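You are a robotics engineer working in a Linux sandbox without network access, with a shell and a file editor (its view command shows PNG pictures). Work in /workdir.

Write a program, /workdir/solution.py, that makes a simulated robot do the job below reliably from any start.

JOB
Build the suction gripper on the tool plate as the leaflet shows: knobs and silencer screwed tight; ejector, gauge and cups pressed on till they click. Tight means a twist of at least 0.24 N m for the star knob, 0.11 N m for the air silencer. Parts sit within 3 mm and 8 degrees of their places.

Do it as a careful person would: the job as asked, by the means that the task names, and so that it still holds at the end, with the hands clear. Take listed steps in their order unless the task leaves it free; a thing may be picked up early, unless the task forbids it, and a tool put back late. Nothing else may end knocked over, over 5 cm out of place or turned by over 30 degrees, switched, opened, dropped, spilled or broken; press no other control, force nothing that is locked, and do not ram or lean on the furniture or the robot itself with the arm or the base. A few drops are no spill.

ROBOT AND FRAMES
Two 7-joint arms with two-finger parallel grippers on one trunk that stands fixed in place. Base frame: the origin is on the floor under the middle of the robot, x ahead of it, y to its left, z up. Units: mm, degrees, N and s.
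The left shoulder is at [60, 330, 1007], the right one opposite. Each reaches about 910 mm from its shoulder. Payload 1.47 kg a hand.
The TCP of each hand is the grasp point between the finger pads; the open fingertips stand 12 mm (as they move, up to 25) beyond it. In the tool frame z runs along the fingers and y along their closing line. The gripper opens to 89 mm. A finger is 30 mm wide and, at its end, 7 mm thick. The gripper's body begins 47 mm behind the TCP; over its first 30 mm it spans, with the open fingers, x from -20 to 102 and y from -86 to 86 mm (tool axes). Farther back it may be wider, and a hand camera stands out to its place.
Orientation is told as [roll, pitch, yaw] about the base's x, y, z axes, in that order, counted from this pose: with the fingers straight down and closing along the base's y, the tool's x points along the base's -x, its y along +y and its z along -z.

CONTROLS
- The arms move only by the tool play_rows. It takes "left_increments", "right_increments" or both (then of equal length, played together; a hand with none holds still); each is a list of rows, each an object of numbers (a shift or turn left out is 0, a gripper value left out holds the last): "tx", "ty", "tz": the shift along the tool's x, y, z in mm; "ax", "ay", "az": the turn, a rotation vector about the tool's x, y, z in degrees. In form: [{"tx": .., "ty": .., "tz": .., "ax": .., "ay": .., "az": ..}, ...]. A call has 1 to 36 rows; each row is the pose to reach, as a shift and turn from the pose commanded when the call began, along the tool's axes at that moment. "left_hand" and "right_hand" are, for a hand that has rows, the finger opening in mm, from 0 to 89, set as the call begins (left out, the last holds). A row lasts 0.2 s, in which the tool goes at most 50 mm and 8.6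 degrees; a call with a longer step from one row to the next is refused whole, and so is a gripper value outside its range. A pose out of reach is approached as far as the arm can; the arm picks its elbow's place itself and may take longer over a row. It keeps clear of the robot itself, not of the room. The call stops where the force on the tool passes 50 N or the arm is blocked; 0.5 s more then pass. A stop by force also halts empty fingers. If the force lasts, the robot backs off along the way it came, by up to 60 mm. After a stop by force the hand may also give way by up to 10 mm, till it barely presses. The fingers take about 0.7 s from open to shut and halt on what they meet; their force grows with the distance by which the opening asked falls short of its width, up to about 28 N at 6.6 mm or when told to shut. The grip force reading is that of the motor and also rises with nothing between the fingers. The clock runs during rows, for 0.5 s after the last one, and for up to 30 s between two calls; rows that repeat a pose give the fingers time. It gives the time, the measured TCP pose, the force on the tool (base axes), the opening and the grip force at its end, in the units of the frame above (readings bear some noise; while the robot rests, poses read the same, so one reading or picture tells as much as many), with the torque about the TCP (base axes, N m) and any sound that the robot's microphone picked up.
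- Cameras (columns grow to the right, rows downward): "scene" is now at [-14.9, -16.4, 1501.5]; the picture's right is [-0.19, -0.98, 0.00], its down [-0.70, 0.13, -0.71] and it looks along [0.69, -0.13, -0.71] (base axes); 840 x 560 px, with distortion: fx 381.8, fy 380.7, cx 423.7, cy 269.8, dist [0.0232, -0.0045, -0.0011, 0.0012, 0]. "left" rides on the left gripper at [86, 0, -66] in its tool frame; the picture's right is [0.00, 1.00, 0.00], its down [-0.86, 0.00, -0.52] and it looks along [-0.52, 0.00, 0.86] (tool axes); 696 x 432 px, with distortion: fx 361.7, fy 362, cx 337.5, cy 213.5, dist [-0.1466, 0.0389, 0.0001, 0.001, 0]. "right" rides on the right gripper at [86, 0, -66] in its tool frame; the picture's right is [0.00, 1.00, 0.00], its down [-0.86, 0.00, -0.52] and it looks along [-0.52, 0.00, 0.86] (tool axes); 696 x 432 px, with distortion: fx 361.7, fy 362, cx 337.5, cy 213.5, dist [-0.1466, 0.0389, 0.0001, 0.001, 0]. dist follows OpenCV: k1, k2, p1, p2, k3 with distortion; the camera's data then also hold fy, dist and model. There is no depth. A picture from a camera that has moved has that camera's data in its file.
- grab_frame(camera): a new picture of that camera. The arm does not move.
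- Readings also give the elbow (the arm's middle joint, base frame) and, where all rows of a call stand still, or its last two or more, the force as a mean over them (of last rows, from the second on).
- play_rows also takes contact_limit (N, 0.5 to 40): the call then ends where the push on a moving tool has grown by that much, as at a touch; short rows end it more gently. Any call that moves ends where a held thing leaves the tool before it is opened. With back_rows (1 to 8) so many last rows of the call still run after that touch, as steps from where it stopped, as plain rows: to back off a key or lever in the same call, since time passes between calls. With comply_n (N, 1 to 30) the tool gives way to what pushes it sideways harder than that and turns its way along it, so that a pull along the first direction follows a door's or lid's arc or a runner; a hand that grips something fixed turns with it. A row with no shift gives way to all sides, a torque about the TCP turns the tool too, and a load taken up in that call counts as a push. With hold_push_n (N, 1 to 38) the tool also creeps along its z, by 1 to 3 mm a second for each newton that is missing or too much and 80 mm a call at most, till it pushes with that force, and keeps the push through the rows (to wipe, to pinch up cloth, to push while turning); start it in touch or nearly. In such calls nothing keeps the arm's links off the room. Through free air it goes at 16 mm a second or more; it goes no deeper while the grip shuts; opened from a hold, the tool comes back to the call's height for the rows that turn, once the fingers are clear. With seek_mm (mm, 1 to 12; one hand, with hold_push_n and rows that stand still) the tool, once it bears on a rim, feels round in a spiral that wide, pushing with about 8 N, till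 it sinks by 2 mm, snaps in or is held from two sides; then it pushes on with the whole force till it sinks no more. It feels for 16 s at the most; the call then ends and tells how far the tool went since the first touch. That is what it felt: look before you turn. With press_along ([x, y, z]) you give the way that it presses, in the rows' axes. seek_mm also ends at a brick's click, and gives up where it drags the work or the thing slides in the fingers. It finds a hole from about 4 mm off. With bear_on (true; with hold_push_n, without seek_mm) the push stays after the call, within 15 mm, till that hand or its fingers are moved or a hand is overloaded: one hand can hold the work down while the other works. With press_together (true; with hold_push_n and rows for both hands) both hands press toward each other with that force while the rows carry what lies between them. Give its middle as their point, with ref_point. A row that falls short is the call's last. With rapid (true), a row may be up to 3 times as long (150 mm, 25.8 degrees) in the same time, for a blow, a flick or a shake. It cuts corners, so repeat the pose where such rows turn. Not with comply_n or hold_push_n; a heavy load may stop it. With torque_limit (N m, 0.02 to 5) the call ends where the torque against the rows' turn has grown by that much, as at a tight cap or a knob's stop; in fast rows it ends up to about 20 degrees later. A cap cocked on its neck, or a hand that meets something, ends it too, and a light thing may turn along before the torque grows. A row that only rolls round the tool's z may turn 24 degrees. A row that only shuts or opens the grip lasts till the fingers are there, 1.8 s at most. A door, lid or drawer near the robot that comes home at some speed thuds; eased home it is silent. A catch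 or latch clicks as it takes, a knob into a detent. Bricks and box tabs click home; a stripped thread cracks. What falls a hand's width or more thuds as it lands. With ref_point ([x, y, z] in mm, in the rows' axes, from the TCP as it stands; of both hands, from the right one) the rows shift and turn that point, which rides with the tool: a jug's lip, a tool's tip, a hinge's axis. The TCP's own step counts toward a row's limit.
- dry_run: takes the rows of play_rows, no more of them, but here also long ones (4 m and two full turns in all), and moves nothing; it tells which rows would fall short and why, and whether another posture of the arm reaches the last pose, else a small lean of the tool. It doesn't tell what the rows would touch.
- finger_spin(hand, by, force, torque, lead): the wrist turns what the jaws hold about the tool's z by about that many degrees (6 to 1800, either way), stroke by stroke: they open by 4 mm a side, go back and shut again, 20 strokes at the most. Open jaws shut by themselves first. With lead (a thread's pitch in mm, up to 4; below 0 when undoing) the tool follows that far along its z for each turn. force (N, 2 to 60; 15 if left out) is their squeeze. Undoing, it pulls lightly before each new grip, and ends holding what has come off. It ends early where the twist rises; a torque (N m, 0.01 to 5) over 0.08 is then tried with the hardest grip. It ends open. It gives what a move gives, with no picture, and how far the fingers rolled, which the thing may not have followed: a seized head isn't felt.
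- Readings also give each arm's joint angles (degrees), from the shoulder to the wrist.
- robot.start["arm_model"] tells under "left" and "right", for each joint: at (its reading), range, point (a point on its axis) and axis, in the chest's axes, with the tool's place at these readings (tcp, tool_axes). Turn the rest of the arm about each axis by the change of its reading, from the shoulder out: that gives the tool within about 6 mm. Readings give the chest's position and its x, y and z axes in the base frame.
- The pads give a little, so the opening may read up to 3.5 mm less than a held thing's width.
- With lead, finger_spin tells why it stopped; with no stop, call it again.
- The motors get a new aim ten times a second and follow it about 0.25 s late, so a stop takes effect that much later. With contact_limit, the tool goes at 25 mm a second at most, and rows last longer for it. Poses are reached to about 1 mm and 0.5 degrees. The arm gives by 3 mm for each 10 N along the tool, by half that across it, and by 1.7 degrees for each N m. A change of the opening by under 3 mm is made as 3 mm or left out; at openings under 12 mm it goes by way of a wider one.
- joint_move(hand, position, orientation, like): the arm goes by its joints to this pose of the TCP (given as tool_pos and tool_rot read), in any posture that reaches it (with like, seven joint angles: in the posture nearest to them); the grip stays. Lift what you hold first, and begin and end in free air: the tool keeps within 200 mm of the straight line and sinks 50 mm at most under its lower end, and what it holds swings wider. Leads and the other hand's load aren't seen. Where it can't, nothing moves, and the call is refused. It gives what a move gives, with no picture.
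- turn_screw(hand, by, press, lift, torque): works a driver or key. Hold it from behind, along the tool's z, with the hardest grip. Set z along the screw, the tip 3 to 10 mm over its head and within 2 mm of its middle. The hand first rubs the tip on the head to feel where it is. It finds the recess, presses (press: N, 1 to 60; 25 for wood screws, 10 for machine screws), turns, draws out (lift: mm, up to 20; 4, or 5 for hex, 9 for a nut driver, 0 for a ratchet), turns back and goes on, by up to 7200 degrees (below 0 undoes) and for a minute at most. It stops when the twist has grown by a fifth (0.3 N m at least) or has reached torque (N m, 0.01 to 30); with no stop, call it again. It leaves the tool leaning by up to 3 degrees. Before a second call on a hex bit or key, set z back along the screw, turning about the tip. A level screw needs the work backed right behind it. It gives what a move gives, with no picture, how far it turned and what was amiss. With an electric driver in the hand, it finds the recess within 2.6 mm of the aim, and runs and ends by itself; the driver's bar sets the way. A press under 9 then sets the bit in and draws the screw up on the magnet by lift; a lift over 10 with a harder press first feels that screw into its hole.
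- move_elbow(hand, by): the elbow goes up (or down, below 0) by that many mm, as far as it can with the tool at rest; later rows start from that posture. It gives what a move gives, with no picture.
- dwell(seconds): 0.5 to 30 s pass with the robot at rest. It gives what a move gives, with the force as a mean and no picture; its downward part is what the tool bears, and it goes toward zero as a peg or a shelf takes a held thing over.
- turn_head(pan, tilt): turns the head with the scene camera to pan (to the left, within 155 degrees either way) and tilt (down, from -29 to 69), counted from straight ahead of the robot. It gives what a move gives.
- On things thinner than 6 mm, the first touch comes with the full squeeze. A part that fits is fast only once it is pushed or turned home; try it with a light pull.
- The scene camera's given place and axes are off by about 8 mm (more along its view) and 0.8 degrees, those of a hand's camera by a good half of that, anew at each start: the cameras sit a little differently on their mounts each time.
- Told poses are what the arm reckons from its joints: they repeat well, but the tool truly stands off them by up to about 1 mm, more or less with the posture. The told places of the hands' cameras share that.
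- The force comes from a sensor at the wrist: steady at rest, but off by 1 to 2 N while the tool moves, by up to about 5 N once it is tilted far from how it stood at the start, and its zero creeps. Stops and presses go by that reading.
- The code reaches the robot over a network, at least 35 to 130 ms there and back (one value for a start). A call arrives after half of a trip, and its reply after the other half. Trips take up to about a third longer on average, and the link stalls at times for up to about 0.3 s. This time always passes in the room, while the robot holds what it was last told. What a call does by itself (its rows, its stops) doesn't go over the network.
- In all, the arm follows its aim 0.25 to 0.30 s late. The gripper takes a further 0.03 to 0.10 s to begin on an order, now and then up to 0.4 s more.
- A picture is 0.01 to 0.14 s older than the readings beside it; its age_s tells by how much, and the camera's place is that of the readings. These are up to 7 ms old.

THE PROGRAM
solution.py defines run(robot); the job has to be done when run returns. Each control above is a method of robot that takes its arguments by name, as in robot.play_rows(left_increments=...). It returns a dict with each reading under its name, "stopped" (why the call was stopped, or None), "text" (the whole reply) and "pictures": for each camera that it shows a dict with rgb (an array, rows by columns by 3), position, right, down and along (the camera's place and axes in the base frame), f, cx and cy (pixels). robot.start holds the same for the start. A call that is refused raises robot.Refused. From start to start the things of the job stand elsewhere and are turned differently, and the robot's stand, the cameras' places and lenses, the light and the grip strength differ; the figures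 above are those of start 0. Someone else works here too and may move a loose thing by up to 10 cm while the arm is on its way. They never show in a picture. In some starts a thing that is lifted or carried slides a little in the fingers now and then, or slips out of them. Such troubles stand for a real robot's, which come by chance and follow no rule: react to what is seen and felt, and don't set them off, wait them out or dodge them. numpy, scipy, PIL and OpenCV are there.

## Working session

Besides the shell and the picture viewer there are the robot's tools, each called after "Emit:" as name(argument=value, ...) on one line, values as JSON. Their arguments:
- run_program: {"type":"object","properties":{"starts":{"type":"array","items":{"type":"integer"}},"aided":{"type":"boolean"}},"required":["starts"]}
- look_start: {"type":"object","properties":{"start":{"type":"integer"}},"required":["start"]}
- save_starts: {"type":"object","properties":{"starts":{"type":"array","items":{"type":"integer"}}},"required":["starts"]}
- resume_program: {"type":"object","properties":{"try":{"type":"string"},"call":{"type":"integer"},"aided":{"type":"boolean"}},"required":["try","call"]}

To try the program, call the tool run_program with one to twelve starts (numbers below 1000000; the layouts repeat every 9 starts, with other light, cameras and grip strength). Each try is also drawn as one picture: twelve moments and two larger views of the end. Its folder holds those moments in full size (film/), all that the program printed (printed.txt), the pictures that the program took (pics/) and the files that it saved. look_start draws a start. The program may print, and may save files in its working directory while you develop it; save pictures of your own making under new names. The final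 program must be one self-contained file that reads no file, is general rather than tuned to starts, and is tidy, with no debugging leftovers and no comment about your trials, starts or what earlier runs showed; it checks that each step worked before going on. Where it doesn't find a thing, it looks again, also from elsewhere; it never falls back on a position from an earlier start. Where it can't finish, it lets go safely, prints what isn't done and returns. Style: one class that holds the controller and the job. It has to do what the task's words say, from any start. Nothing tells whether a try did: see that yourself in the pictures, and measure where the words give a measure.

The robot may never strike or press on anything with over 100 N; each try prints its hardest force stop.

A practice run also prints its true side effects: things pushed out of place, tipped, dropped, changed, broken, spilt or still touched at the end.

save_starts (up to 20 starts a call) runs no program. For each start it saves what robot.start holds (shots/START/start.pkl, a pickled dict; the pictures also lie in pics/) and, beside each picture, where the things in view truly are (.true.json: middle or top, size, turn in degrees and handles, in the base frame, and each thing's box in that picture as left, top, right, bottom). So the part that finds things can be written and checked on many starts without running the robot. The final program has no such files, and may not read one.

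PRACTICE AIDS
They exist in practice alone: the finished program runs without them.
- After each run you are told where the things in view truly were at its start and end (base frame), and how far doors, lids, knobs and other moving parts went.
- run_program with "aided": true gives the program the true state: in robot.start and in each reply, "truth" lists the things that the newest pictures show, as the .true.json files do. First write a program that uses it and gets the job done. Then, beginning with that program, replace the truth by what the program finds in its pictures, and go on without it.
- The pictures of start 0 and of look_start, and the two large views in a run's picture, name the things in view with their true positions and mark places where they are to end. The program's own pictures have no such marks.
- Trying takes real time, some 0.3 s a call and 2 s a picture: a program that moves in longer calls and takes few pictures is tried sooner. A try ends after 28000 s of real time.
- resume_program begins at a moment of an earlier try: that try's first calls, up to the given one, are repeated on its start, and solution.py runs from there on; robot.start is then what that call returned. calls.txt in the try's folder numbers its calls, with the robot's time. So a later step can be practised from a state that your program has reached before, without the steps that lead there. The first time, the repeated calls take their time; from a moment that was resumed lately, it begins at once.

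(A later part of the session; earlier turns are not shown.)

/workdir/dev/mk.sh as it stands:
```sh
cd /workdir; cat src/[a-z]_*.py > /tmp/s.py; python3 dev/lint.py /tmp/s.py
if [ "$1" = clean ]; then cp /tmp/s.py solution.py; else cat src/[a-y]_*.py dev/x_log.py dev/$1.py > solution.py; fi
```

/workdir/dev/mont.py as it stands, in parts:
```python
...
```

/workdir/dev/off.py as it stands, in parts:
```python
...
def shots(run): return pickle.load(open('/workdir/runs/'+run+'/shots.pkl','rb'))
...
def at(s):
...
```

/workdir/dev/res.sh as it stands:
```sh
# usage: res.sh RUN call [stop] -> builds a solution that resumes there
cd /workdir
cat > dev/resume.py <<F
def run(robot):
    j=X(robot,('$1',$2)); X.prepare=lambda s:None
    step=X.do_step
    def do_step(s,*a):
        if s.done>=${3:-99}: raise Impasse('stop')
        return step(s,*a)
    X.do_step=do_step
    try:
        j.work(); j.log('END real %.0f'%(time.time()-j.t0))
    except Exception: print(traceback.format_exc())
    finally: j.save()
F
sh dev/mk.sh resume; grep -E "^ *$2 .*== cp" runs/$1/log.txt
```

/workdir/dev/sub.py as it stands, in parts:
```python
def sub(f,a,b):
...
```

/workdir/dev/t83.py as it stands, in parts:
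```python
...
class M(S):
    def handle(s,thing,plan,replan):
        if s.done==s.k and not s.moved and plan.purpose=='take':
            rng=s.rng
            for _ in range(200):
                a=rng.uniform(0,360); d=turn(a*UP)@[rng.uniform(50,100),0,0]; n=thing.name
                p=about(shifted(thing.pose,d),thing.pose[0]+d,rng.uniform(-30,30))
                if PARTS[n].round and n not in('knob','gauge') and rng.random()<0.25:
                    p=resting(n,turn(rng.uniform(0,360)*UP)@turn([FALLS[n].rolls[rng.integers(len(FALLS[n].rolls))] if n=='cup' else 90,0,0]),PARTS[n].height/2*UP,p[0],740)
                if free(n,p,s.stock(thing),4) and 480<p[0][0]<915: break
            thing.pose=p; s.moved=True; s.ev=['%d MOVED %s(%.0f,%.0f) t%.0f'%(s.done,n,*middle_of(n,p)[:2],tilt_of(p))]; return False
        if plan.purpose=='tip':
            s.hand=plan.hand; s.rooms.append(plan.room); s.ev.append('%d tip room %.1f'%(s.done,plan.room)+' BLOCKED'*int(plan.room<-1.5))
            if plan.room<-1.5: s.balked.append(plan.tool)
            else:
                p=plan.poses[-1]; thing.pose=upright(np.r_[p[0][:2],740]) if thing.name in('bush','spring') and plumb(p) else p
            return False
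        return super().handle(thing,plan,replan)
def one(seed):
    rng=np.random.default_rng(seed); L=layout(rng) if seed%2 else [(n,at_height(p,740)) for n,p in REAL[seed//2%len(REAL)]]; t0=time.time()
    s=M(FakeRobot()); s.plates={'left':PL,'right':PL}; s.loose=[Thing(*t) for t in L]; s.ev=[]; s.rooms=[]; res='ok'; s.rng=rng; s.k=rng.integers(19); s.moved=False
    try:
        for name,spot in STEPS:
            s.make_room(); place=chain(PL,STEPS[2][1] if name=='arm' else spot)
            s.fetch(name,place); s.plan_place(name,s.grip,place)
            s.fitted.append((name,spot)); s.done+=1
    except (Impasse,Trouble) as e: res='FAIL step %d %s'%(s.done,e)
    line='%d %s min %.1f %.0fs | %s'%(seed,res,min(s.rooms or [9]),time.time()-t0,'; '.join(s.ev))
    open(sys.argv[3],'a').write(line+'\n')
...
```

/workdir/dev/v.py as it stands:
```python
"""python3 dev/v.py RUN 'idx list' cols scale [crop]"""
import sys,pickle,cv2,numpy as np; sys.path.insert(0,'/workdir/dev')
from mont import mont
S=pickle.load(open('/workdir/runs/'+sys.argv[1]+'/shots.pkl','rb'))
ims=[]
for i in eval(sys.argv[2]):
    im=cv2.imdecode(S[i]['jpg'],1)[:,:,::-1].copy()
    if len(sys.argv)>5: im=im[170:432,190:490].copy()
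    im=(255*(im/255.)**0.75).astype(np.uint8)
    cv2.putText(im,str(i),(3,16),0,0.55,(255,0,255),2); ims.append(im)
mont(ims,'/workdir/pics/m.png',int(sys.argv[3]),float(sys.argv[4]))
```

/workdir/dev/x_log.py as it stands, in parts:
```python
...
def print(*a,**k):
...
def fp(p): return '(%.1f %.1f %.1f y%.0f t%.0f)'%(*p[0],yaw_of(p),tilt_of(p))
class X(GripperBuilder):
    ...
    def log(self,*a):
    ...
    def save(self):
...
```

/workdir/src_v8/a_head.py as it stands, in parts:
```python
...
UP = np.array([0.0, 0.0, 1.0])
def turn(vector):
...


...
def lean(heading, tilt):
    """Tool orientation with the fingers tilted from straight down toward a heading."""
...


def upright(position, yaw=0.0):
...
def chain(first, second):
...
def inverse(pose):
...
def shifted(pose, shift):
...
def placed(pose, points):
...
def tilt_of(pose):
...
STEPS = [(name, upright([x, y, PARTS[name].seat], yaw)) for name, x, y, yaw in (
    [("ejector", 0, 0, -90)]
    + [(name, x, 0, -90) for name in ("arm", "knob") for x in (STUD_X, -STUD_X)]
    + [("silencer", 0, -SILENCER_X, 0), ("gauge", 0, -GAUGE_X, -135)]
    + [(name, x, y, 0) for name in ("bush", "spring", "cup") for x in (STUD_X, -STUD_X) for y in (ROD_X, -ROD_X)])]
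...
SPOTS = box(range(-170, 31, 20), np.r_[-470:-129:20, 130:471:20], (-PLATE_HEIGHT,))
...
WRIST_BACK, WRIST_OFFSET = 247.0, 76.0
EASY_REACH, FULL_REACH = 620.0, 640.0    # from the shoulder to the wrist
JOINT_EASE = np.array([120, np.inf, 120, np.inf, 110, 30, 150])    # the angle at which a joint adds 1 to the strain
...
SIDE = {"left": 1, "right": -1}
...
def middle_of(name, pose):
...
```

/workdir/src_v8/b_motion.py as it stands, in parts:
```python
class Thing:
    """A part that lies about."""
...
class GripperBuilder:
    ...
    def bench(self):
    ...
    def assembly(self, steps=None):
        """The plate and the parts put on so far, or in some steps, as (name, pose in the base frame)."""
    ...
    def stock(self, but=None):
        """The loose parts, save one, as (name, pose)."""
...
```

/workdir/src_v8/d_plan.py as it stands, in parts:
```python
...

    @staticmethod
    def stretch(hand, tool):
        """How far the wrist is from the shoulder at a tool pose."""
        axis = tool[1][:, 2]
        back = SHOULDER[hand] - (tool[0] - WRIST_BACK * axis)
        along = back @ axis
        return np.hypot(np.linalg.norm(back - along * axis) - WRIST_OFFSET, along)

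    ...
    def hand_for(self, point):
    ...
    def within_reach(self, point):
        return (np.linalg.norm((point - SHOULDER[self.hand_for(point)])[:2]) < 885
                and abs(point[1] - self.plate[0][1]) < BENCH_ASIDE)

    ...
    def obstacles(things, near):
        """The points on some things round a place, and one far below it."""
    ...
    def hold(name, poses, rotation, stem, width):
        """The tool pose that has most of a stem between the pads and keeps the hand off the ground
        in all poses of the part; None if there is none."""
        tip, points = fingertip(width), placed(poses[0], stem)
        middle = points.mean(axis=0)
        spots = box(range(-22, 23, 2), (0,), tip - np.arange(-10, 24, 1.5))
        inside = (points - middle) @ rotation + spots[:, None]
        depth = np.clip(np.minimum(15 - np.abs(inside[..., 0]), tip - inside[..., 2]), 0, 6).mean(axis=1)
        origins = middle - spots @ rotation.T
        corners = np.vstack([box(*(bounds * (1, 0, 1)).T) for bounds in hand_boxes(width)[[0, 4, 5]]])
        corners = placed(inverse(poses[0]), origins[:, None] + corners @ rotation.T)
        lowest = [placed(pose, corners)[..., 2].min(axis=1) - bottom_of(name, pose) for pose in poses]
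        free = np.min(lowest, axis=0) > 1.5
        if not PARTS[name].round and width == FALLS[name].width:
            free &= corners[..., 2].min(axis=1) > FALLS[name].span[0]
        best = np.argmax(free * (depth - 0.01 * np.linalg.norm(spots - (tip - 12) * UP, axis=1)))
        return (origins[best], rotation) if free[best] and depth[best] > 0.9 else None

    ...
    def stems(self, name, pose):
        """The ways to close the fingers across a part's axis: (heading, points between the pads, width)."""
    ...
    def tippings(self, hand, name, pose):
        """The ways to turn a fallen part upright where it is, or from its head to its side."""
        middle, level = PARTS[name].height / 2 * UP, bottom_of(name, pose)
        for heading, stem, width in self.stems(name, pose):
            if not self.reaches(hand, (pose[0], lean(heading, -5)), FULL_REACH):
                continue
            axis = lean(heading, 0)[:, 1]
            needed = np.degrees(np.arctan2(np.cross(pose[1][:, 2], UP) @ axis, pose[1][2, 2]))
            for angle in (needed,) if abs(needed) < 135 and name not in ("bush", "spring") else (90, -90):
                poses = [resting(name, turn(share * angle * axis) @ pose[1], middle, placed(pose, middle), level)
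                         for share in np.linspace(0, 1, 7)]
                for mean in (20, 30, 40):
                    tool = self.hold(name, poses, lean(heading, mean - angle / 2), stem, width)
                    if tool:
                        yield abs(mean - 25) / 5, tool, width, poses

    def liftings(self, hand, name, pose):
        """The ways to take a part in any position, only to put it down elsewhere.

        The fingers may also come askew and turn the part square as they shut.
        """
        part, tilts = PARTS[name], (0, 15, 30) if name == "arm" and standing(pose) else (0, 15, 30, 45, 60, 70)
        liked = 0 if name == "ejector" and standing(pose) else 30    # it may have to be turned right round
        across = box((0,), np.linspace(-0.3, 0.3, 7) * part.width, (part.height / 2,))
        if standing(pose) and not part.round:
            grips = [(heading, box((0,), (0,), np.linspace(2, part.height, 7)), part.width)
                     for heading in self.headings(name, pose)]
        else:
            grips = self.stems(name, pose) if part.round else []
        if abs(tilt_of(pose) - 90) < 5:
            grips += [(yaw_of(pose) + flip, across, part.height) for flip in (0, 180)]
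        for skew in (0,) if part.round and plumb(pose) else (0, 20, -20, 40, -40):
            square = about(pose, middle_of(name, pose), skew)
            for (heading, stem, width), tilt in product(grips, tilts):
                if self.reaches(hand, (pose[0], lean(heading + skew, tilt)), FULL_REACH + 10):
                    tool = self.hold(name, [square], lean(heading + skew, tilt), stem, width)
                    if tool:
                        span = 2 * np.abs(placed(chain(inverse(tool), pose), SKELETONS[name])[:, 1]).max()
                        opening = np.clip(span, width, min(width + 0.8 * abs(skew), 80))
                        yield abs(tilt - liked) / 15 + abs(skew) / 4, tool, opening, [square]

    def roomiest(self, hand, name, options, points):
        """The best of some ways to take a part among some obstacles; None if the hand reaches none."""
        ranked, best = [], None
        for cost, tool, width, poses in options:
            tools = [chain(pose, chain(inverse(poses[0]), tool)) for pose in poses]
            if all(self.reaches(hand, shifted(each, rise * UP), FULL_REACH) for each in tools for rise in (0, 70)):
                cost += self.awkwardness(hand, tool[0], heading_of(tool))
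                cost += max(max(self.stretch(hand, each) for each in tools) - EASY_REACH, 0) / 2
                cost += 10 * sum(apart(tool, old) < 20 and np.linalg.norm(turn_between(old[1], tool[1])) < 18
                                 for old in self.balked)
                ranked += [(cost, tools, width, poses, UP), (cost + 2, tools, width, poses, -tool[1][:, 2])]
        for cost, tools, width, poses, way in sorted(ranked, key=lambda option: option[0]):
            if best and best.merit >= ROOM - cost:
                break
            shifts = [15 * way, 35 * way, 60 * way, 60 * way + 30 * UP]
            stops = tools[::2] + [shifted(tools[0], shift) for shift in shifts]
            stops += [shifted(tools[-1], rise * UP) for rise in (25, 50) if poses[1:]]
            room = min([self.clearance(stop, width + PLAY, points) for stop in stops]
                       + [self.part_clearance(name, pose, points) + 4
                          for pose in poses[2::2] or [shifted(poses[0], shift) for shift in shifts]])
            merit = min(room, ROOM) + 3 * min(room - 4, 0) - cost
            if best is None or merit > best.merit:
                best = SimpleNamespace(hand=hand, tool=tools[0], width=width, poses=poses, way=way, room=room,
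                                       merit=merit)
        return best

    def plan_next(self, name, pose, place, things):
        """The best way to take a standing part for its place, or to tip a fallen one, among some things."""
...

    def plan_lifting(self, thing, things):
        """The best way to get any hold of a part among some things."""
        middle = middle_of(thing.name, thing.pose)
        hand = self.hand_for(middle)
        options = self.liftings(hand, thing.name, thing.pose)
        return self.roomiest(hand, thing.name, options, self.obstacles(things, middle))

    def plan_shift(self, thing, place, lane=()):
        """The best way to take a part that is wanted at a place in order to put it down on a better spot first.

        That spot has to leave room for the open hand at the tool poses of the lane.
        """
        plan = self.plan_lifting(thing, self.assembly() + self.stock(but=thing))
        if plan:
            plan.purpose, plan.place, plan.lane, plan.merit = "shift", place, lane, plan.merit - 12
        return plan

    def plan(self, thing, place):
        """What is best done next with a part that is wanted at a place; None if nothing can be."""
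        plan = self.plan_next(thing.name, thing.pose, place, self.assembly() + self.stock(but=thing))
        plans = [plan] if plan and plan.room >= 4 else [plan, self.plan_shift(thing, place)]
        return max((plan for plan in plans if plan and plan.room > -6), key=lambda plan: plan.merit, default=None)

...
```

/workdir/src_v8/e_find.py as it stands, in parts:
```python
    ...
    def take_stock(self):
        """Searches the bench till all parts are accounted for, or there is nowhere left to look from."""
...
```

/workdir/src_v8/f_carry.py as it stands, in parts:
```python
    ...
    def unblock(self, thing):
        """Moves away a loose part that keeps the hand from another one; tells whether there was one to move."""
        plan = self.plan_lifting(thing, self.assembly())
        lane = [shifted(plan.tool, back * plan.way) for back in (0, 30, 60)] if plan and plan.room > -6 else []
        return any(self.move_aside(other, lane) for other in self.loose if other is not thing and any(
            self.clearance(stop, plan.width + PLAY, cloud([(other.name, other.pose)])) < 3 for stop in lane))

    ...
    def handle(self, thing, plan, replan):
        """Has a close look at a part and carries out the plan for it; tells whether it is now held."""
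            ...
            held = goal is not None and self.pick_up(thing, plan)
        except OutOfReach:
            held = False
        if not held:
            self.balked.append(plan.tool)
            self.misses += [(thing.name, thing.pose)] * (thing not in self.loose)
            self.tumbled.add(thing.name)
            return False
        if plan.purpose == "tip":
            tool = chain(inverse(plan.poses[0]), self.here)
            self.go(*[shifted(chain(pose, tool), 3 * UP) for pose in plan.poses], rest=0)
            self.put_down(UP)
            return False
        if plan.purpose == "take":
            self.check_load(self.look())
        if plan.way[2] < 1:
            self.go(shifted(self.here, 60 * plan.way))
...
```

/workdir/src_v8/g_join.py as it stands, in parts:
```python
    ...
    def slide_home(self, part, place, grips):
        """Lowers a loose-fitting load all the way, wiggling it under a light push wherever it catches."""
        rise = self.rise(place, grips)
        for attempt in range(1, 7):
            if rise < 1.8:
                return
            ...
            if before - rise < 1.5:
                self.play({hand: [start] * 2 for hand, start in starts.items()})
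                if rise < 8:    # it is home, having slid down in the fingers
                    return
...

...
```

```bash
cd /workdir/dev; cat > /tmp/e.py <<'E'
from sub import sub
sub('d_plan.py','''(pose[0], lean(heading + skew, tilt)), FULL_REACH + 10):''','''(pose[0], lean(heading + skew, tilt)), FULL_REACH + 45):''')
sub('d_plan.py','''    def roomiest(self''','''    def draggings(self, hand, name, pose):
        """The ways to catch a part by its near edge, or an arm by one rod, and draw it back or aside."""
        if name == "arm":
            holds = [(0, self.hold(name, [pose], lean(heading, tilt), stem, width), width, [pose])
                     for (heading, stem, width), tilt in product(self.stems(name, pose), (15, 30, 45))]
        else:
            holds = [(cost + share, shifted(tool, share * min(0.6 * width, 22) * np.cross(UP, tool[1][:, 1])),
                      width, poses) for cost, tool, width, poses in self.liftings(hand, name, pose)
                     for share in (0.4, 0.7, 1)]
        for (cost, tool, width, (start,)), aside in product(holds, (45, 0, 90)):
            way = turn(-SIDE[hand] * aside * UP) @ [-10, 0, 0]
            if tool:
                yield cost + abs(aside - 45) / 15, tool, width, [shifted(start, k * way) for k in range(7)]

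    def roomiest(self''')
sub('d_plan.py','''    def plan_lifting(self, thing, things):
        """The best way to get any hold of a part among some things."""
        middle = middle_of(thing.name, thing.pose)
        hand = self.hand_for(middle)
        options = self.liftings(hand, thing.name, thing.pose)
        return self.roomiest(hand, thing.name, options, self.obstacles(things, middle))
''','''    def plan_by(self, ways, thing, things):
        """The best of the ways of one sort to get hold of a part among some things."""
        middle = middle_of(thing.name, thing.pose)
        hand = self.hand_for(middle)
        return self.roomiest(hand, thing.name, ways(hand, thing.name, thing.pose), self.obstacles(things, middle))
''')
sub('d_plan.py','self.plan_lifting(thing, self.assembly() + self.stock(but=thing))','self.plan_by(self.liftings, thing, self.assembly() + self.stock(but=thing))')
sub('f_carry.py','self.plan_lifting(thing, self.assembly())','self.plan_by(self.liftings, thing, self.assembly())')
sub('d_plan.py','''        plan = self.plan_next(thing.name, thing.pose, place, self.assembly() + self.stock(but=thing))
        plans = [plan] if plan and plan.room >= 4 else [plan, self.plan_shift(thing, place)]
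''','''        things = self.assembly() + self.stock(but=thing)
        plans = [self.plan_next(thing.name, thing.pose, place, things)]
        if not any(plan and plan.room >= 4 for plan in plans):
            plans.append(self.plan_shift(thing, place))
        if not any(plan and plan.room >= 1 for plan in plans):
            plans.append(self.plan_drag(thing, things))
''')
sub('d_plan.py','''    def plan(self, thing, place):''','''    def plan_drag(self, thing, things):
        """The best way to draw a part over the bench that is too far off, or too hemmed in, to be lifted."""
        plan = self.plan_by(self.draggings, thing, things)
        if plan:
            plan.purpose, plan.merit = "drag", plan.merit - 20
        return plan

    def plan(self, thing, place):''')
sub('f_carry.py','if plan.purpose == "tip":','if plan.purpose in ("tip", "drag"):')
sub('d_plan.py','[:2]) < 885','[:2]) < 915')
sub('g_join.py','if rise < 8:    # it is home','if rise < (part.height - part.low if part.round else 8):    # it is home')
E
PYTHONPATH=. python3 /tmp/e.py; cat > t92.py <<'E'
from off import *
import off
S=shots('050_start125')
j,v=at(S[52]); j.loose=[t for t in j.loose if t.name!='gauge']
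for x in (920,930,935,940,945,950,955,960,963):
    t=Thing('gauge',upright([x,271,739.8],-110)); t0=time.time()
    pl=j.plan(t,chain(j.plate,STEPS[6][1])); print(x,pl and (pl.purpose,pl.tool[0],round(pl.merit),tilt_of(pl.tool),j.stretch('left',pl.tool),pl.poses[-1][0]),'%.1fs'%(time.time()-t0))
E
python3 t92.py
```

```text
920 ('take', array([907.43, 268.78, 771.65]), 3, 125.00000000000001, np.float64(625.320575840041), array([920. , 271. , 739.8])) 0.0s
930 ('take', array([917.43, 268.78, 771.65]), -2, 125.00000000000001, np.float64(635.0130840726479), array([930. , 271. , 739.8])) 0.0s
935 ('take', array([922.43, 268.78, 771.65]), -4, 125.00000000000001, np.float64(639.8624103431342), array([935. , 271. , 739.8])) 0.0s
940 None 0.1s
945 None 0.1s
950 None 0.1s
955 None 0.1s
960 None 0.1s
963 None 0.0s
```

```bash
cd /workdir/dev; PYTHONPATH=. python3 -c "
from sub import sub
sub('d_plan.py','np.cross(UP, tool[1][:, 1])','np.cross(tool[1][:, 1], UP)')"; python3 t92.py
```

```text
920 ('take', array([907.43, 268.78, 771.65]), 3, 125.00000000000001, np.float64(625.320575840041), array([920. , 271. , 739.8])) 0.0s
930 ('take', array([917.43, 268.78, 771.65]), -2, 125.00000000000001, np.float64(635.0130840726479), array([930. , 271. , 739.8])) 0.0s
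935 ('take', array([922.43, 268.78, 771.65]), -4, 125.00000000000001, np.float64(639.8624103431342), array([935. , 271. , 739.8])) 0.0s
940 ('drag', array([907.76, 271.  , 766.6 ]), -16, 120.00000000000001, np.float64(625.0561604563101), array([897.57, 313.43, 739.8 ])) 0.1s
945 ('drag', array([912.76, 271.  , 766.6 ]), -18, 120.00000000000001, np.float64(629.8348922198875), array([902.57, 313.43, 739.8 ])) 0.1s
950 ('drag', array([917.76, 271.  , 766.6 ]), -20, 120.00000000000001, np.float64(634.6168078143601), array([907.57, 313.43, 739.8 ])) 0.1s
955 ('drag', array([922.76, 271.  , 766.6 ]), -23, 120.00000000000001, np.float64(639.4018428338909), array([912.57, 313.43, 739.8 ])) 0.1s
960 None 0.1s
963 None 0.0s
```

```bash
cd /workdir/dev; PYTHONPATH=. python3 -c "
from sub import sub
sub('d_plan.py','(cost + share, shifted(tool, share * min(0.6 * width, 22) * np.cross(tool[1][:, 1], UP)),','(cost + 12 * share, shifted(tool, share * min(0.6 * width, 22) * np.cross(tool[1][:, 1], UP)),')
sub('d_plan.py','plan.merit - 20','plan.merit - 15')
"; cd ..; sh dev/res.sh 050_start125 547 7; echo "FULL_REACH=648" >> solution.py
```

```text
unused globals ['PIN_TOP', '_', 'lobe', 'skeleton']
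long 1637 if rise < (part.height - part.low if part.round el
 547  1072 == cp 6 real 899 cpu 32
```

Emit:
resume_program(try="050_start125", call=547)

```text
start 125: the program ran to its end; ended at 1234 s after 118 calls; force stops 0; side effects: none; picture: runs/051_start125/film.png
truly, at the start (base frame, mm): cup arm middle [686.0, 136.0, 778.0], turned 16.0 degrees; guide bush middle [543.0, -136.0, 748.0], turned 80.0 degrees; coil spring middle [643.0, -145.0, 753.0], turned 80.0 degrees; guide bush middle [558.0, -273.0, 748.0], turned 108.0 degrees; coil spring middle [522.0, -223.0, 753.0], turned 57.0 degrees; cup arm middle [701.0, 243.0, 778.0], turned 2.0 degrees; guide bush middle [520.0, -269.0, 748.0], turned 82.0 degrees; coil spring middle [648.0, -326.0, 753.0], turned 86.0 degrees; guide bush middle [686.0, -364.0, 748.0], turned 101.0 degrees; coil spring middle [564.0, -337.0, 753.0], turned 75.0 degrees; star knob middle [525.0, 259.0, 751.0], turned 69.0 degrees; suction cup middle [744.0, -144.0, 760.0], turned 82.0 degrees; suction cup middle [584.0, -196.0, 760.0], turned 78.0 degrees; star knob middle [580.0, 396.0, 751.0], turned 84.0 degrees; suction cup middle [690.0, -251.0, 760.0], turned 108.0 degrees; suction cup middle [785.0, -309.0, 760.0], turned 56.0 degrees
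truly, at the end (base frame, mm): cup arm middle [780.0, -19.0, 823.0], turned -90.0 degrees; guide bush middle [543.0, -136.0, 748.0], turned 80.0 degrees; coil spring middle [643.0, -145.0, 753.0], turned 80.0 degrees; guide bush middle [558.0, -273.0, 748.0], turned 108.0 degrees; coil spring middle [522.0, -223.0, 753.0], turned 57.0 degrees; cup arm middle [640.0, -20.0, 823.0], turned -90.0 degrees; guide bush middle [520.0, -269.0, 748.0], turned 82.0 degrees; coil spring middle [648.0, -326.0, 753.0], turned 86.0 degrees; guide bush middle [686.0, -364.0, 748.0], turned 101.0 degrees; coil spring middle [564.0, -337.0, 753.0], turned 75.0 degrees; star knob middle [640.0, -20.0, 812.0], turned 50.0 degrees; suction cup middle [541.0, -449.0, 760.0], turned 52.0 degrees; suction cup middle [584.0, -196.0, 760.0], turned 78.0 degrees; star knob middle [780.0, -20.0, 812.0], turned 53.0 degrees; suction cup middle [690.0, -251.0, 760.0], turned 108.0 degrees; suction cup middle [785.0, -309.0, 760.0], turned 56.0 degrees
Stopped: no gauge was found that could be picked up. Not put on: 1 x gauge, 4 x bush, 4 x spring, 4 x cup
```

```bash
cd /workdir; cut -c1-240 runs/051_start125/log.txt
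```

```text
 547  1072 == cp 6 real 0 cpu 1
 547  1072 STEP 6 gauge [ 0. 29. 26.]
 550  1076   pick gauge (884.8 260.3 739.8 y-110 t0) left hd 0 tilt 45 room 101.1  #0
 562  1091    grasp False gap 43.6
 563  1092   PICK FAILED None 43.6
 567  1096   notice #2 0.1s +gauge[963 271] -gauge[884 260] missing {}
 570  1099   DRAG gauge (962.9 271.3 739.8 y-110 t0) left hd 0 tilt 60 room 112.1  #3
 583  1114    grasp False gap 44.0
 584  1116   PICK FAILED None 44.0
 588  1119   notice #5 0.1s -gauge[963 272] missing {'gauge': 1}
 630  1169    route: tried 8 dry 1 strain 2.0 0.9s [ -43   44   49  103   38   36 -107] -> [112  42 -65 145  37 -18  27] 
 633  1177    route: tried 2 dry 1 strain 1.5 0.2s [111  42 -63 145  39 -19  24] -> [  21   38  -22   93   94   42 -110] 
 650  1203    route: tried 20 dry 1 strain 2.1 0.5s [ 64 -50 -71 136 -65  43  30] -> [ 112  -49 -103   97  -64   45   27] 
 653  1207    route: tried 25 dry 1 strain 2.1 2.0s [ 112  -50 -102   96  -64   46   26] -> [121 -92 -93 101 -58  41 -45] 
 656  1213    route: tried 25 dry 1 strain 4.2 2.7s [121 -93 -93 101 -58  42 -44] -> [ 147  -66  -91  137 -127   88  111] 
 659  1223    route: tried 5 dry 1 strain 2.5 0.5s [ 146  -66  -91  137 -128   88  110] -> [ 132  -81 -103   93  -77   22   -5] 
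Stopped: no gauge was found that could be picked up. Not put on: 1 x gauge, 4 x bush, 4 x spring, 4 x cup
 665  1234 END real 171
```

```bash
cd /workdir; python3 dev/v.py 051_start125 "[3,4,5,6]" 2 0.8; python3 - <<'E'
import pickle
h=pickle.load(open('/workdir/runs/051_start125/hist.pkl','rb'))
for n,k,kw,r in h:
    if 568<=n<=590: print(n,k,{a:(b if not isinstance(b,list) else len(b)) for a,b in kw.items()},r.get('left_tool_pos'),r.get('left_tool_rot'),r.get('left_ft_force'),r.get('left_finger_gap'),r.get('left_joint angles'))
E
```

```text
568 dry_run {'left_increments': 5} None None None None None
569 play_rows {'left_increments': 9, 'left_hand': 89.0} [929.0, 272.3, 852.1] [-0.1, 59.8, -179.7] [0.4, 0.0, 0.4] 88.4 [14.7, 75.4, -16.6, 48.3, 40.2, -1.5, -21.0]
571 dry_run {'left_increments': 10} None None None None None
572 play_rows {'left_increments': 6, 'left_hand': 44.0} [928.7, 272.7, 826.7] [-0.2, 60.2, -179.8] [0.2, 0.3, 0.3] 44.0 [13.7, 79.5, -15.3, 45.0, 39.5, -3.2, -21.0]
573 play_rows {'left_increments': 2} [928.7, 272.8, 810.9] [-0.3, 60.2, -179.8] [-0.1, 0.4, 0.4] 44.0 [13.4, 82.3, -15.6, 42.4, 39.0, -3.4, -19.9]
574 play_rows {'left_increments': 2} [931.2, 270.8, 812.4] [-0.2, 59.8, 179.7] [0.2, 0.4, 0.7] 44.0 [13.3, 82.9, -16.5, 40.7, 38.5, -1.7, -19.0]
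575 play_rows {'left_increments': 2} [930.7, 271.8, 811.8] [0.7, 59.7, -179.5] [0.2, 0.3, 0.2] 44.0 [12.9, 82.6, -15.1, 41.1, 38.6, -2.0, -20.0]
576 play_rows {'left_increments': 2} [931.0, 270.9, 811.4] [-0.2, 60.3, 179.7] [0.2, 0.0, 0.3] 44.0 [13.1, 83.1, -15.5, 40.8, 38.5, -2.7, -19.8]
577 play_rows {'left_increments': 2} [931.0, 271.1, 811.4] [-0.2, 60.3, 179.7] [0.1, 0.1, 0.5] 44.0 [13.1, 83.1, -15.5, 40.8, 38.5, -2.7, -19.8]
579 play_rows {'left_increments': 2} [930.6, 271.9, 811.5] [-0.2, 60.3, 179.7] [0.1, 0.2, 0.4] 44.0 [12.9, 83.0, -15.3, 40.8, 38.5, -2.7, -20.0]
580 play_rows {'left_increments': 8, 'contact_limit': 6} [930.1, 271.0, 766.8] [-0.3, 60.1, 179.6] [0.2, 0.3, 0.5] 44.0 [11.1, 95.5, -23.0, 25.8, 34.0, 0.8, -7.8]
581 play_rows {'left_increments': 2, 'left_hand': 0.0} [930.5, 271.1, 766.3] [-0.3, 59.7, 179.7] [0.4, 0.1, 0.3] 0.0 [10.8, 96.0, -23.7, 24.9, 33.2, 1.7, -6.4]
582 play_rows {'left_increments': 2, 'left_hand': 44.0} [930.5, 271.1, 766.4] [-0.3, 59.8, 179.7] [0.4, 0.1, 0.4] 44.0 [10.8, 96.0, -23.7, 24.9, 33.2, 1.7, -6.4]
583 play_rows {'left_increments': 3} [930.8, 271.5, 811.7] [-0.1, 60.0, -179.9] [0.2, 0.3, 0.3] 44.0 [13.5, 83.2, -17.1, 40.7, 38.8, -2.0, -18.4]
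584 play_rows {'left_increments': 2} [931.4, 271.1, 827.6] [-0.2, 60.0, 179.6] [0.0, 0.1, 0.2] 44.0 [13.4, 80.1, -15.4, 43.4, 38.7, -1.9, -20.5]
585 dry_run {'left_increments': 2} None None None None None
586 play_rows {'left_increments': 2} [930.9, 271.1, 840.5] [-0.1, 60.0, 179.7] [0.4, 0.2, 0.3] 44.0 [13.6, 77.7, -15.0, 45.6, 38.8, -1.8, -21.1]
587 play_rows {'left_increments': 6, 'left_hand': 89.0} [931.4, 271.4, 852.9] [-0.2, 60.0, 179.6] [0.2, 0.7, 0.2] 88.8 [14.8, 76.5, -17.4, 46.0, 44.1, -0.4, -24.3]
589 dry_run {'left_increments': 4} None None None None None
590 play_rows {'left_increments': 8, 'left_hand': 89.0} [876.8, 278.1, 911.4] [0.2, 44.9, 176.3] [0.4, 0.5, 0.5] 88.8 [19.2, 53.7, -21.9, 69.2, 40.6, 17.2, -25.3]
```

View /workdir/pics/m.png

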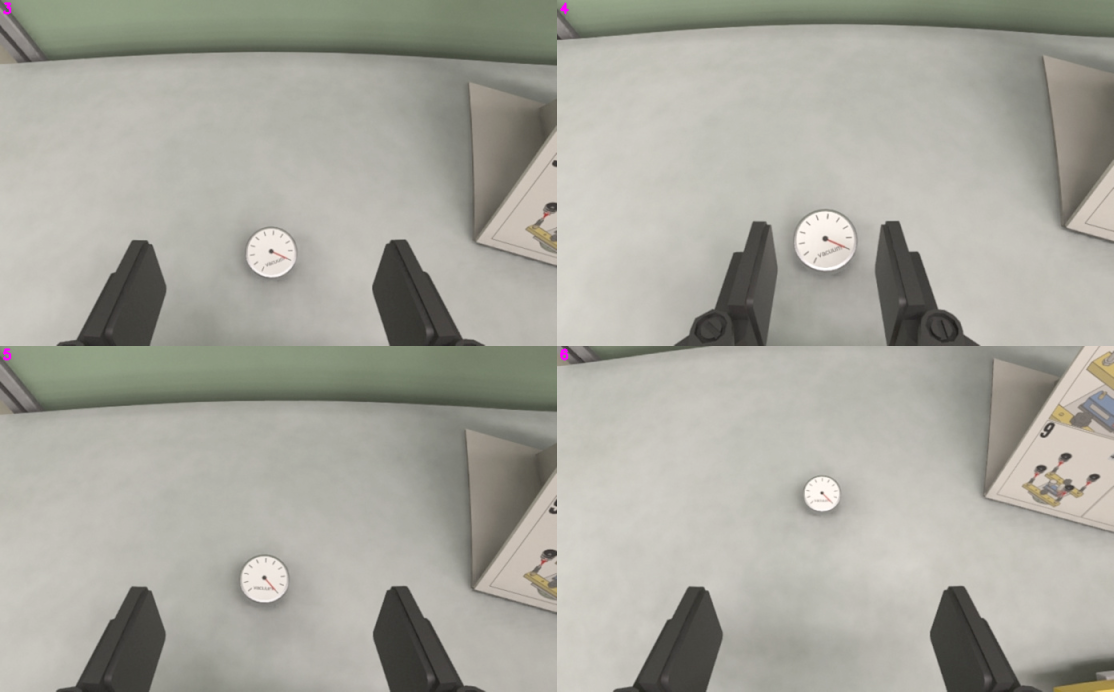

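```bash
cd /workdir/dev; cat > /tmp/e.py <<'E'
from sub import sub
import re
s=open('/workdir/src/d_plan.py').read()
a=s.index('    def draggings'); b=s.index('    def roomiest')
s=s[:a]+'''    def draggings(self, hand, name, pose):
        """The ways to take a long part by one stem and draw it back or aside over the bench."""
        for (heading, stem, width), tilt in product(self.stems(name, pose), (15, 30, 45)):
            tool = self.hold(hand, name, [pose], lean(heading, tilt), stem, width)
            for aside in (45, 0, 90) if tool else ():
                way = turn(-SIDE[hand] * aside * UP) @ [-10, 0, 0]
                yield abs(aside - 45) / 15, tool, width, [shifted(pose, k * way) for k in range(7)]

'''+s[b:]
open('/workdir/src/d_plan.py','w').write(s)
sub('d_plan.py','''        along = back @ axis
        return np.hypot(np.linalg.norm(back - along * axis) - WRIST_OFFSET, along)''','''        return np.hypot(np.linalg.norm(np.cross(back, axis), axis=-1) - WRIST_OFFSET, back @ axis)''')
sub('d_plan.py','''    @staticmethod
    def hold(name, poses, rotation, stem, width):
        """The tool pose that has most of a stem between the pads and keeps the hand off the ground
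        in all poses of the part; None if there is none."""''','''    def hold(self, hand, name, poses, rotation, stem, width):
        """The tool pose within reach that has most of a stem between the pads and keeps the hand off the ground
        in all poses of the part; None if there is none."""''')
sub('d_plan.py','free = np.min(lowest, axis=0) > 1.5','free = (np.min(lowest, axis=0) > 1.5) & (self.stretch(hand, (origins, rotation)) < FULL_REACH)')
sub('d_plan.py','self.hold(name, poses,','self.hold(hand, name, poses,')
sub('d_plan.py','self.hold(name, [square],','self.hold(hand, name, [square],')
sub('d_plan.py','''        if not any(plan and plan.room >= 1 for plan in plans):''','''        if thing.name == "arm" and not any(plan and plan.room >= 1 for plan in plans):''')
sub('d_plan.py','''draw a part over the bench that is too far off, or too hemmed in, to be lifted."""''','''draw an arm over the bench whose middle is too far off, or too hemmed in, to take."""''')
sub('d_plan.py','plan.merit - 15','plan.merit - 20')
sub('d_plan.py','[:2]) < 915','[:2]) < 905')
sub('a_head.py','620.0, 640.0','620.0, 647.0')
sub('g_join.py','''                if rise < (part.height - part.low if part.round else 8):    # it is home, having slid down in the fingers
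                    return''','''                if rise < (part.height - part.low if part.round else 8):
                    return    # it is home, having slid down in the fingers''')
E
PYTHONPATH=. python3 /tmp/e.py; python3 t92.py; python3 - <<'E'
import timeit,numpy as np
a=np.array([1.,2,3]);b=np.array([0,0.6,0.8])
print(timeit.timeit(lambda:np.hypot(np.linalg.norm(np.cross(a,b),axis=-1)-3,a@b),number=10000)*100,'us')
print(timeit.timeit(lambda:np.hypot(np.linalg.norm(a-(a@b)*b)-3,a@b),number=10000)*100,'us')
E
```

```text
920 ('take', array([907.43, 268.78, 771.65]), 3, 125.00000000000001, np.float64(625.320575840041), array([920. , 271. , 739.8])) 0.0s
930 ('take', array([917.43, 268.78, 771.65]), -2, 125.00000000000001, np.float64(635.013084072648), array([930. , 271. , 739.8])) 0.0s
935 ('take', array([922.43, 268.78, 771.65]), -4, 125.00000000000001, np.float64(639.8624103431342), array([935. , 271. , 739.8])) 0.0s
940 ('take', array([927.43, 268.78, 771.65]), -7, 125.00000000000001, np.float64(644.7137328998442), array([940. , 271. , 739.8])) 0.0s
945 ('shift', array([929.1 , 268.2 , 767.12]), -17, 120.00000000000001, np.float64(645.6048927644998), array([945. , 271. , 739.8])) 0.1s
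950 ('shift', array([930.27, 267.52, 769.37]), -18, 120.00000000000001, np.float64(646.2148558030017), array([950. , 271. , 739.8])) 0.1s
955 None 0.1s
960 None 0.0s
963 None 0.0s
20.61020569963148 us
5.3840348999074195 us
```

```bash
cd /workdir/dev; PYTHONPATH=. python3 - <<'E'
from sub import sub
sub('d_plan.py','''        return np.hypot(np.linalg.norm(np.cross(back, axis), axis=-1) - WRIST_OFFSET, back @ axis)''','''        along = back @ axis
        return np.hypot(np.sqrt(np.abs((back ** 2).sum(axis=-1) - along ** 2)) - WRIST_OFFSET, along)''')
E
cd ..; grep -E "cp [126] |pick (gauge|arm)" runs/050_start12[68]/log.txt runs/050_start130/log.txt | cut -c1-150
cat > dev/drag.py <<'E'
def run(robot):
    global FULL_REACH
    j=X(robot,('050_start126',CALL))
    try:
        place=chain(j.plate,STEPS[2][1])
        for k in range(2):
            thing=min((t for t in j.loose if t.name=='arm'),key=lambda t:t.pose[0][1])
            f=lambda: j.plan_drag(thing,j.assembly()+j.stock(but=thing))
            p=f(); j.log('plan',p.room,p.poses[-1][0]-p.poses[0][0]); j.handle(thing,p,f); j.take_stock(); j.log([ (t.name,fp(t.pose)) for t in j.loose if t.name in('arm','gauge')])
        thing=next(t for t in j.loose if t.name=='gauge'); place=chain(j.plate,STEPS[6][1])
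        for FULL_REACH in range(500,648):
            if j.plan_shift(thing,place): break
        j.log('reach',FULL_REACH)
        def f():
            global FULL_REACH
            p=j.plan_shift(thing,place); FULL_REACH=647; return p
        j.handle(thing,j.plan_shift(thing,place),f); j.take_stock(); j.log([ (t.name,fp(t.pose)) for t in j.loose if t.name in('arm','gauge')])
    except Exception: print(traceback.format_exc())
    finally: j.save()
E
```

```text
runs/050_start126/log.txt:  81   116 == cp 1 real 139 cpu 13
runs/050_start126/log.txt:  84   123   pick arm (672.8 123.5 739.8 y30 t0) left hd 30 tilt 25 room 14.5  #20
runs/050_start126/log.txt: 135   210 == cp 2 real 242 cpu 21
runs/050_start126/log.txt: 138   215   pick arm (749.1 244.9 739.8 y177 t0) left hd -3 tilt 25 room 40.1  #28
runs/050_start126/log.txt: 503  1027 == cp 6 real 915 cpu 34
runs/050_start126/log.txt: 506  1032   pick gauge (810.1 389.2 739.8 y-116 t0) left hd 0 tilt 35 room 405.9  #45
runs/050_start128/log.txt:  81   121 == cp 1 real 144 cpu 15
runs/050_start128/log.txt:  84   127   pick arm (671.5 155.9 740.8 y14 t0) left hd 14 tilt 25 room 22.9  #20
runs/050_start128/log.txt: 141   229 == cp 2 real 246 cpu 22
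runs/050_start128/log.txt: 144   233   pick arm (666.3 237.2 740.8 y2 t0) left hd 2 tilt 25 room 18.4  #28
runs/050_start128/log.txt: 513  1057 == cp 6 real 887 cpu 31
runs/050_start128/log.txt: 516  1063   pick gauge (677.0 430.7 740.8 y-120 t0) left hd 10 tilt 35 room 405.9  #45
runs/050_start130/log.txt: 113   172 == cp 1 real 199 cpu 21
runs/050_start130/log.txt: 116   178   pick arm (732.0 145.0 740.3 y176 t0) left hd -4 tilt 25 room 27.8  #24
runs/050_start130/log.txt: 173   263 == cp 2 real 293 cpu 28
runs/050_start130/log.txt: 176   268   pick arm (828.2 246.6 740.3 y5 t0) left hd 5 tilt 25 room 32.9  #32
runs/050_start130/log.txt: 549  1112 == cp 6 real 983 cpu 38
runs/050_start130/log.txt: 552  1117   pick gauge (748.7 370.7 740.3 y-124 t0) left hd 0 tilt 35 room 405.9  #49
```

```bash
cd /workdir; sed -i 's/CALL/81/' dev/drag.py; sh dev/mk.sh drag
```

```text
unused globals ['PIN_TOP', '_', 'lobe', 'skeleton']
```

Emit:
resume_program(try="050_start126", call=81)

```text
start 126: the program ran to its end; ended at 315 s after 118 calls; force stops 0; side effects: none; picture: runs/052_start126/film.png
truly, at the start (base frame, mm): cup arm middle [673.0, 124.0, 778.0], turned 30.0 degrees; guide bush middle [611.0, -167.0, 748.0], turned 86.0 degrees; coil spring middle [611.0, -103.0, 753.0], turned 106.0 degrees; guide bush middle [550.0, -178.0, 748.0], turned 103.0 degrees; coil spring middle [530.0, -226.0, 753.0], turned 95.0 degrees; cup arm middle [750.0, 246.0, 778.0], turned -3.0 degrees; guide bush middle [530.0, -300.0, 748.0], turned 67.0 degrees; coil spring middle [656.0, -265.0, 753.0], turned 64.0 degrees; guide bush middle [550.0, -356.0, 748.0], turned 119.0 degrees; coil spring middle [749.0, -297.0, 753.0], turned 80.0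 degrees; star knob middle [532.0, 306.0, 751.0], turned 61.0 degrees; suction cup middle [739.0, -249.0, 760.0], turned 88.0 degrees; suction cup middle [587.0, -254.0, 760.0], turned 85.0 degrees; star knob middle [544.0, 389.0, 751.0], turned 120.0 degrees; suction cup middle [700.0, -155.0, 760.0], turned 114.0 degrees; suction cup middle [719.0, -365.0, 760.0], turned 117.0 degrees
truly, at the end (base frame, mm): cup arm middle [555.0, 122.0, 778.0], turned 31.0 degrees; guide bush middle [611.0, -167.0, 748.0], turned 86.0 degrees; coil spring middle [611.0, -103.0, 753.0], turned 106.0 degrees; guide bush middle [550.0, -178.0, 748.0], turned 103.0 degrees; coil spring middle [530.0, -226.0, 753.0], turned 95.0 degrees; cup arm middle [750.0, 246.0, 778.0], turned -3.0 degrees; guide bush middle [530.0, -300.0, 748.0], turned 67.0 degrees; coil spring middle [656.0, -265.0, 753.0], turned 64.0 degrees; guide bush middle [550.0, -356.0, 748.0], turned 119.0 degrees; coil spring middle [749.0, -297.0, 753.0], turned 80.0 degrees; star knob middle [532.0, 306.0, 751.0], turned 61.0 degrees; suction cup middle [739.0, -249.0, 760.0], turned 88.0 degrees; suction cup middle [587.0, -254.0, 760.0], turned 85.0 degrees; star knob middle [544.0, 389.0, 751.0], turned 120.0 degrees; suction cup middle [700.0, -155.0, 760.0], turned 114.0 degrees; suction cup middle [719.0, -365.0, 760.0], turned 117.0 degrees
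```

```bash
cd /workdir; cut -c1-240 runs/052_start126/log.txt; python3 dev/v.py 052_start126 "range(9)" 3 0.6
```

```text
  81   116 plan 25.064539314759184 [-60.   0.   0.]
  84   122   DRAG arm (672.6 123.2 739.8 y30 t0) left hd 30 tilt 15 room 25.2  #0
  94   137    grasp True gap 8.1
  96   141      felt after 3.4 of 20.0 F [-0.5  0.   0. ]
  97   142      felt after 1.5 of 10.0 F [-1.3  0.1  0.5]
 102   148   notice #2 1.8s +arm[614 123] missing {}
 102   148 [('gauge', '(809.0 389.9 739.8 y-108 t0)'), ('arm', '(749.3 245.1 739.8 y177 t0)'), ('arm', '(613.9 123.0 739.8 y30 t0)')]
 102   148 plan 25.114295959472656 [-60.   0.   0.]
 105   154   DRAG arm (613.8 122.8 739.8 y30 t0) left hd 30 tilt 15 room 25.3  #3
 115   169    grasp True gap 8.1
 117   172      felt after 3.6 of 20.0 F [-0.8  0.  -1.6]
 118   173      felt after 0.6 of 10.0 F [-0.7 -0.2 -1.4]
 123   180   notice #5 1.6s +arm[555 122] missing {}
 123   180 [('gauge', '(809.0 389.9 739.8 y-108 t0)'), ('arm', '(749.2 244.7 739.8 y177 t0)'), ('arm', '(554.7 121.8 739.8 y31 t0)')]
 123   180 reach 511
 124   180    route: tried 8 dry 1 strain 1.1 0.5s [ 53  -8 -33 147 -18   7  14] -> [-41  55  42 105  -3 -24 -37] 
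 168   246    route: tried 8 dry 1 strain 2.0 0.9s [ -29   37   31  101   54   44 -115] -> [108  39 -58 142  54 -20   9] 
 171   254    route: tried 2 dry 1 strain 1.7 0.2s [108  38 -57 142  54 -21   9] -> [  29   41  -34   94   99   48 -109] 
 174   261    route: tried 3 dry 1 strain 0.8 0.2s [  30   41  -34   94  100   48 -110] -> [ 14 -15 -16 137  -6  26   2] 
 194   300    route: tried 3 dry 1 strain 1.7 0.3s [ -36   42   46  103   44   34 -108] -> [116  49 -67 139  37 -11  32] 
 197   308    route: tried 2 dry 1 strain 1.5 0.1s [116  49 -66 139  38 -10  30] -> [  20   37  -16   93   93   36 -109] 
 199   314 [('gauge', '(809.0 389.3 739.8 y-110 t0)'), ('arm', '(749.2 244.5 739.8 y177 t0)'), ('arm', '(554.8 121.9 739.8 y31 t0)')]
```

View /workdir/pics/m.png

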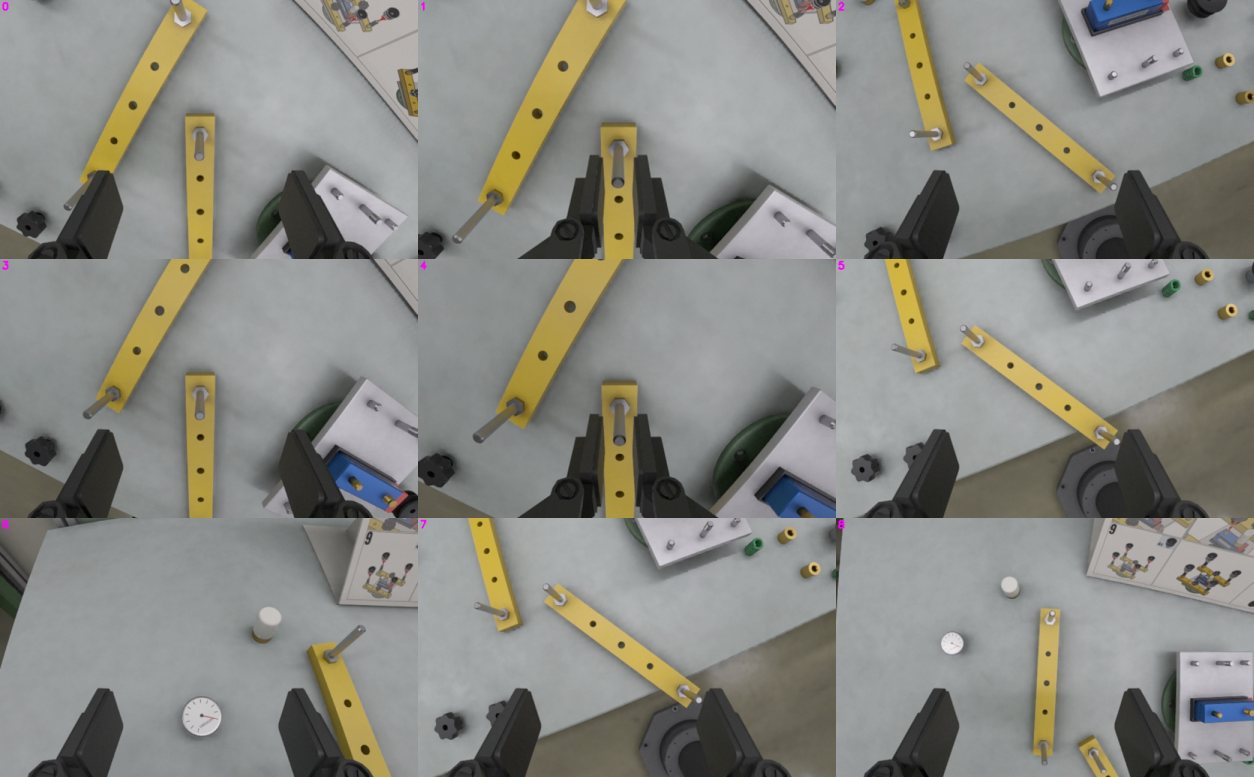

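```bash
cd /workdir/dev; PYTHONPATH=. python3 - <<'E'
from sub import sub
sub('d_plan.py','''            for aside in (45, 0, 90) if tool else ():
                way = turn(-SIDE[hand] * aside * UP) @ [-10, 0, 0]
                yield abs(aside - 45) / 15, tool, width, [shifted(pose, k * way) for k in range(7)]
''','''            for aside in (45, 0, 90):
                poses = [shifted(pose, turn(-SIDE[hand] * aside * UP) @ [-far, 0, 0]) for far in range(0, 61, 10)]
                if tool and placed(inverse(self.plate), poses[-1][0])[0] > SPOTS[:, 0].min():
                    yield abs(aside - 45) / 15, tool, width, poses
''')
sub('dev/drag.py','range(2)','range(0)')
sub('dev/drag.py',"j.log('reach',FULL_REACH)","FULL_REACH+=2; j.log('reach',FULL_REACH)")
sub('dev/drag.py',"FULL_REACH=647; return p","FULL_REACH=647; j.log(p.tool[0]-thing.pose[0]); return p")
E
cd ..; sh dev/mk.sh drag; cd dev; cat > /tmp/e.py <<'E'
from sub import sub
sub('dev/t83.py',"480<p[0][0]<915","480<p[0][0]<(915 if n!='arm' else 950)")
sub('dev/t83.py',"if plan.purpose=='tip':","if plan.purpose in('tip','drag'):")
sub('dev/t83.py',"'%d tip room %.1f'%(s.done,plan.room)","'%d %s room %.1f'%(s.done,plan.purpose,plan.room)")
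sub('dev/t83.py',"s.k=rng.integers(19);","s.k=rng.integers(19) if seed<2000 else 1+seed//2%2;")
E
PYTHONPATH=. python3 /tmp/e.py; rm -f /tmp/simd.txt; (python3 t83.py 1184 1185 /tmp/simd.txt; python3 t83.py 1212 1213 /tmp/simd.txt;python3 t83.py 1241 1242 /tmp/simd.txt;python3 t83.py 1283 1284 /tmp/simd.txt; nohup python3 t83.py 2000 2300 /tmp/simd.txt) >/tmp/simd.err 2>&1 &
```

```text
unused globals ['PIN_TOP', '_', 'lobe', 'skeleton']
```

Emit:
resume_program(try="050_start126", call=81)

```text
start 126: the program ran to its end; ended at 159 s after 25 calls; force stops 0; side effects: none; picture: runs/053_start126/film.png
truly, at the start (base frame, mm): cup arm middle [673.0, 124.0, 778.0], turned 30.0 degrees; guide bush middle [611.0, -167.0, 748.0], turned 86.0 degrees; coil spring middle [611.0, -103.0, 753.0], turned 106.0 degrees; guide bush middle [550.0, -178.0, 748.0], turned 103.0 degrees; coil spring middle [530.0, -226.0, 753.0], turned 95.0 degrees; cup arm middle [750.0, 246.0, 778.0], turned -3.0 degrees; guide bush middle [530.0, -300.0, 748.0], turned 67.0 degrees; coil spring middle [656.0, -265.0, 753.0], turned 64.0 degrees; guide bush middle [550.0, -356.0, 748.0], turned 119.0 degrees; coil spring middle [749.0, -297.0, 753.0], turned 80.0 degrees; star knob middle [532.0, 306.0, 751.0], turned 61.0 degrees; suction cup middle [739.0, -249.0, 760.0], turned 88.0 degrees; suction cup middle [587.0, -254.0, 760.0], turned 85.0 degrees; star knob middle [544.0, 389.0, 751.0], turned 120.0 degrees; suction cup middle [700.0, -155.0, 760.0], turned 114.0 degrees; suction cup middle [719.0, -365.0, 760.0], turned 117.0 degrees
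truly, at the end (base frame, mm): cup arm middle [673.0, 124.0, 778.0], turned 30.0 degrees; guide bush middle [611.0, -167.0, 748.0], turned 86.0 degrees; coil spring middle [611.0, -103.0, 753.0], turned 106.0 degrees; guide bush middle [550.0, -178.0, 748.0], turned 103.0 degrees; coil spring middle [530.0, -226.0, 753.0], turned 95.0 degrees; cup arm middle [750.0, 246.0, 778.0], turned -3.0 degrees; guide bush middle [530.0, -300.0, 748.0], turned 67.0 degrees; coil spring middle [656.0, -265.0, 753.0], turned 64.0 degrees; guide bush middle [550.0, -356.0, 748.0], turned 119.0 degrees; coil spring middle [749.0, -297.0, 753.0], turned 80.0 degrees; star knob middle [532.0, 306.0, 751.0], turned 61.0 degrees; suction cup middle [739.0, -249.0, 760.0], turned 88.0 degrees; suction cup middle [587.0, -254.0, 760.0], turned 85.0 degrees; star knob middle [544.0, 389.0, 751.0], turned 120.0 degrees; suction cup middle [700.0, -155.0, 760.0], turned 114.0 degrees; suction cup middle [719.0, -365.0, 760.0], turned 117.0 degrees
```

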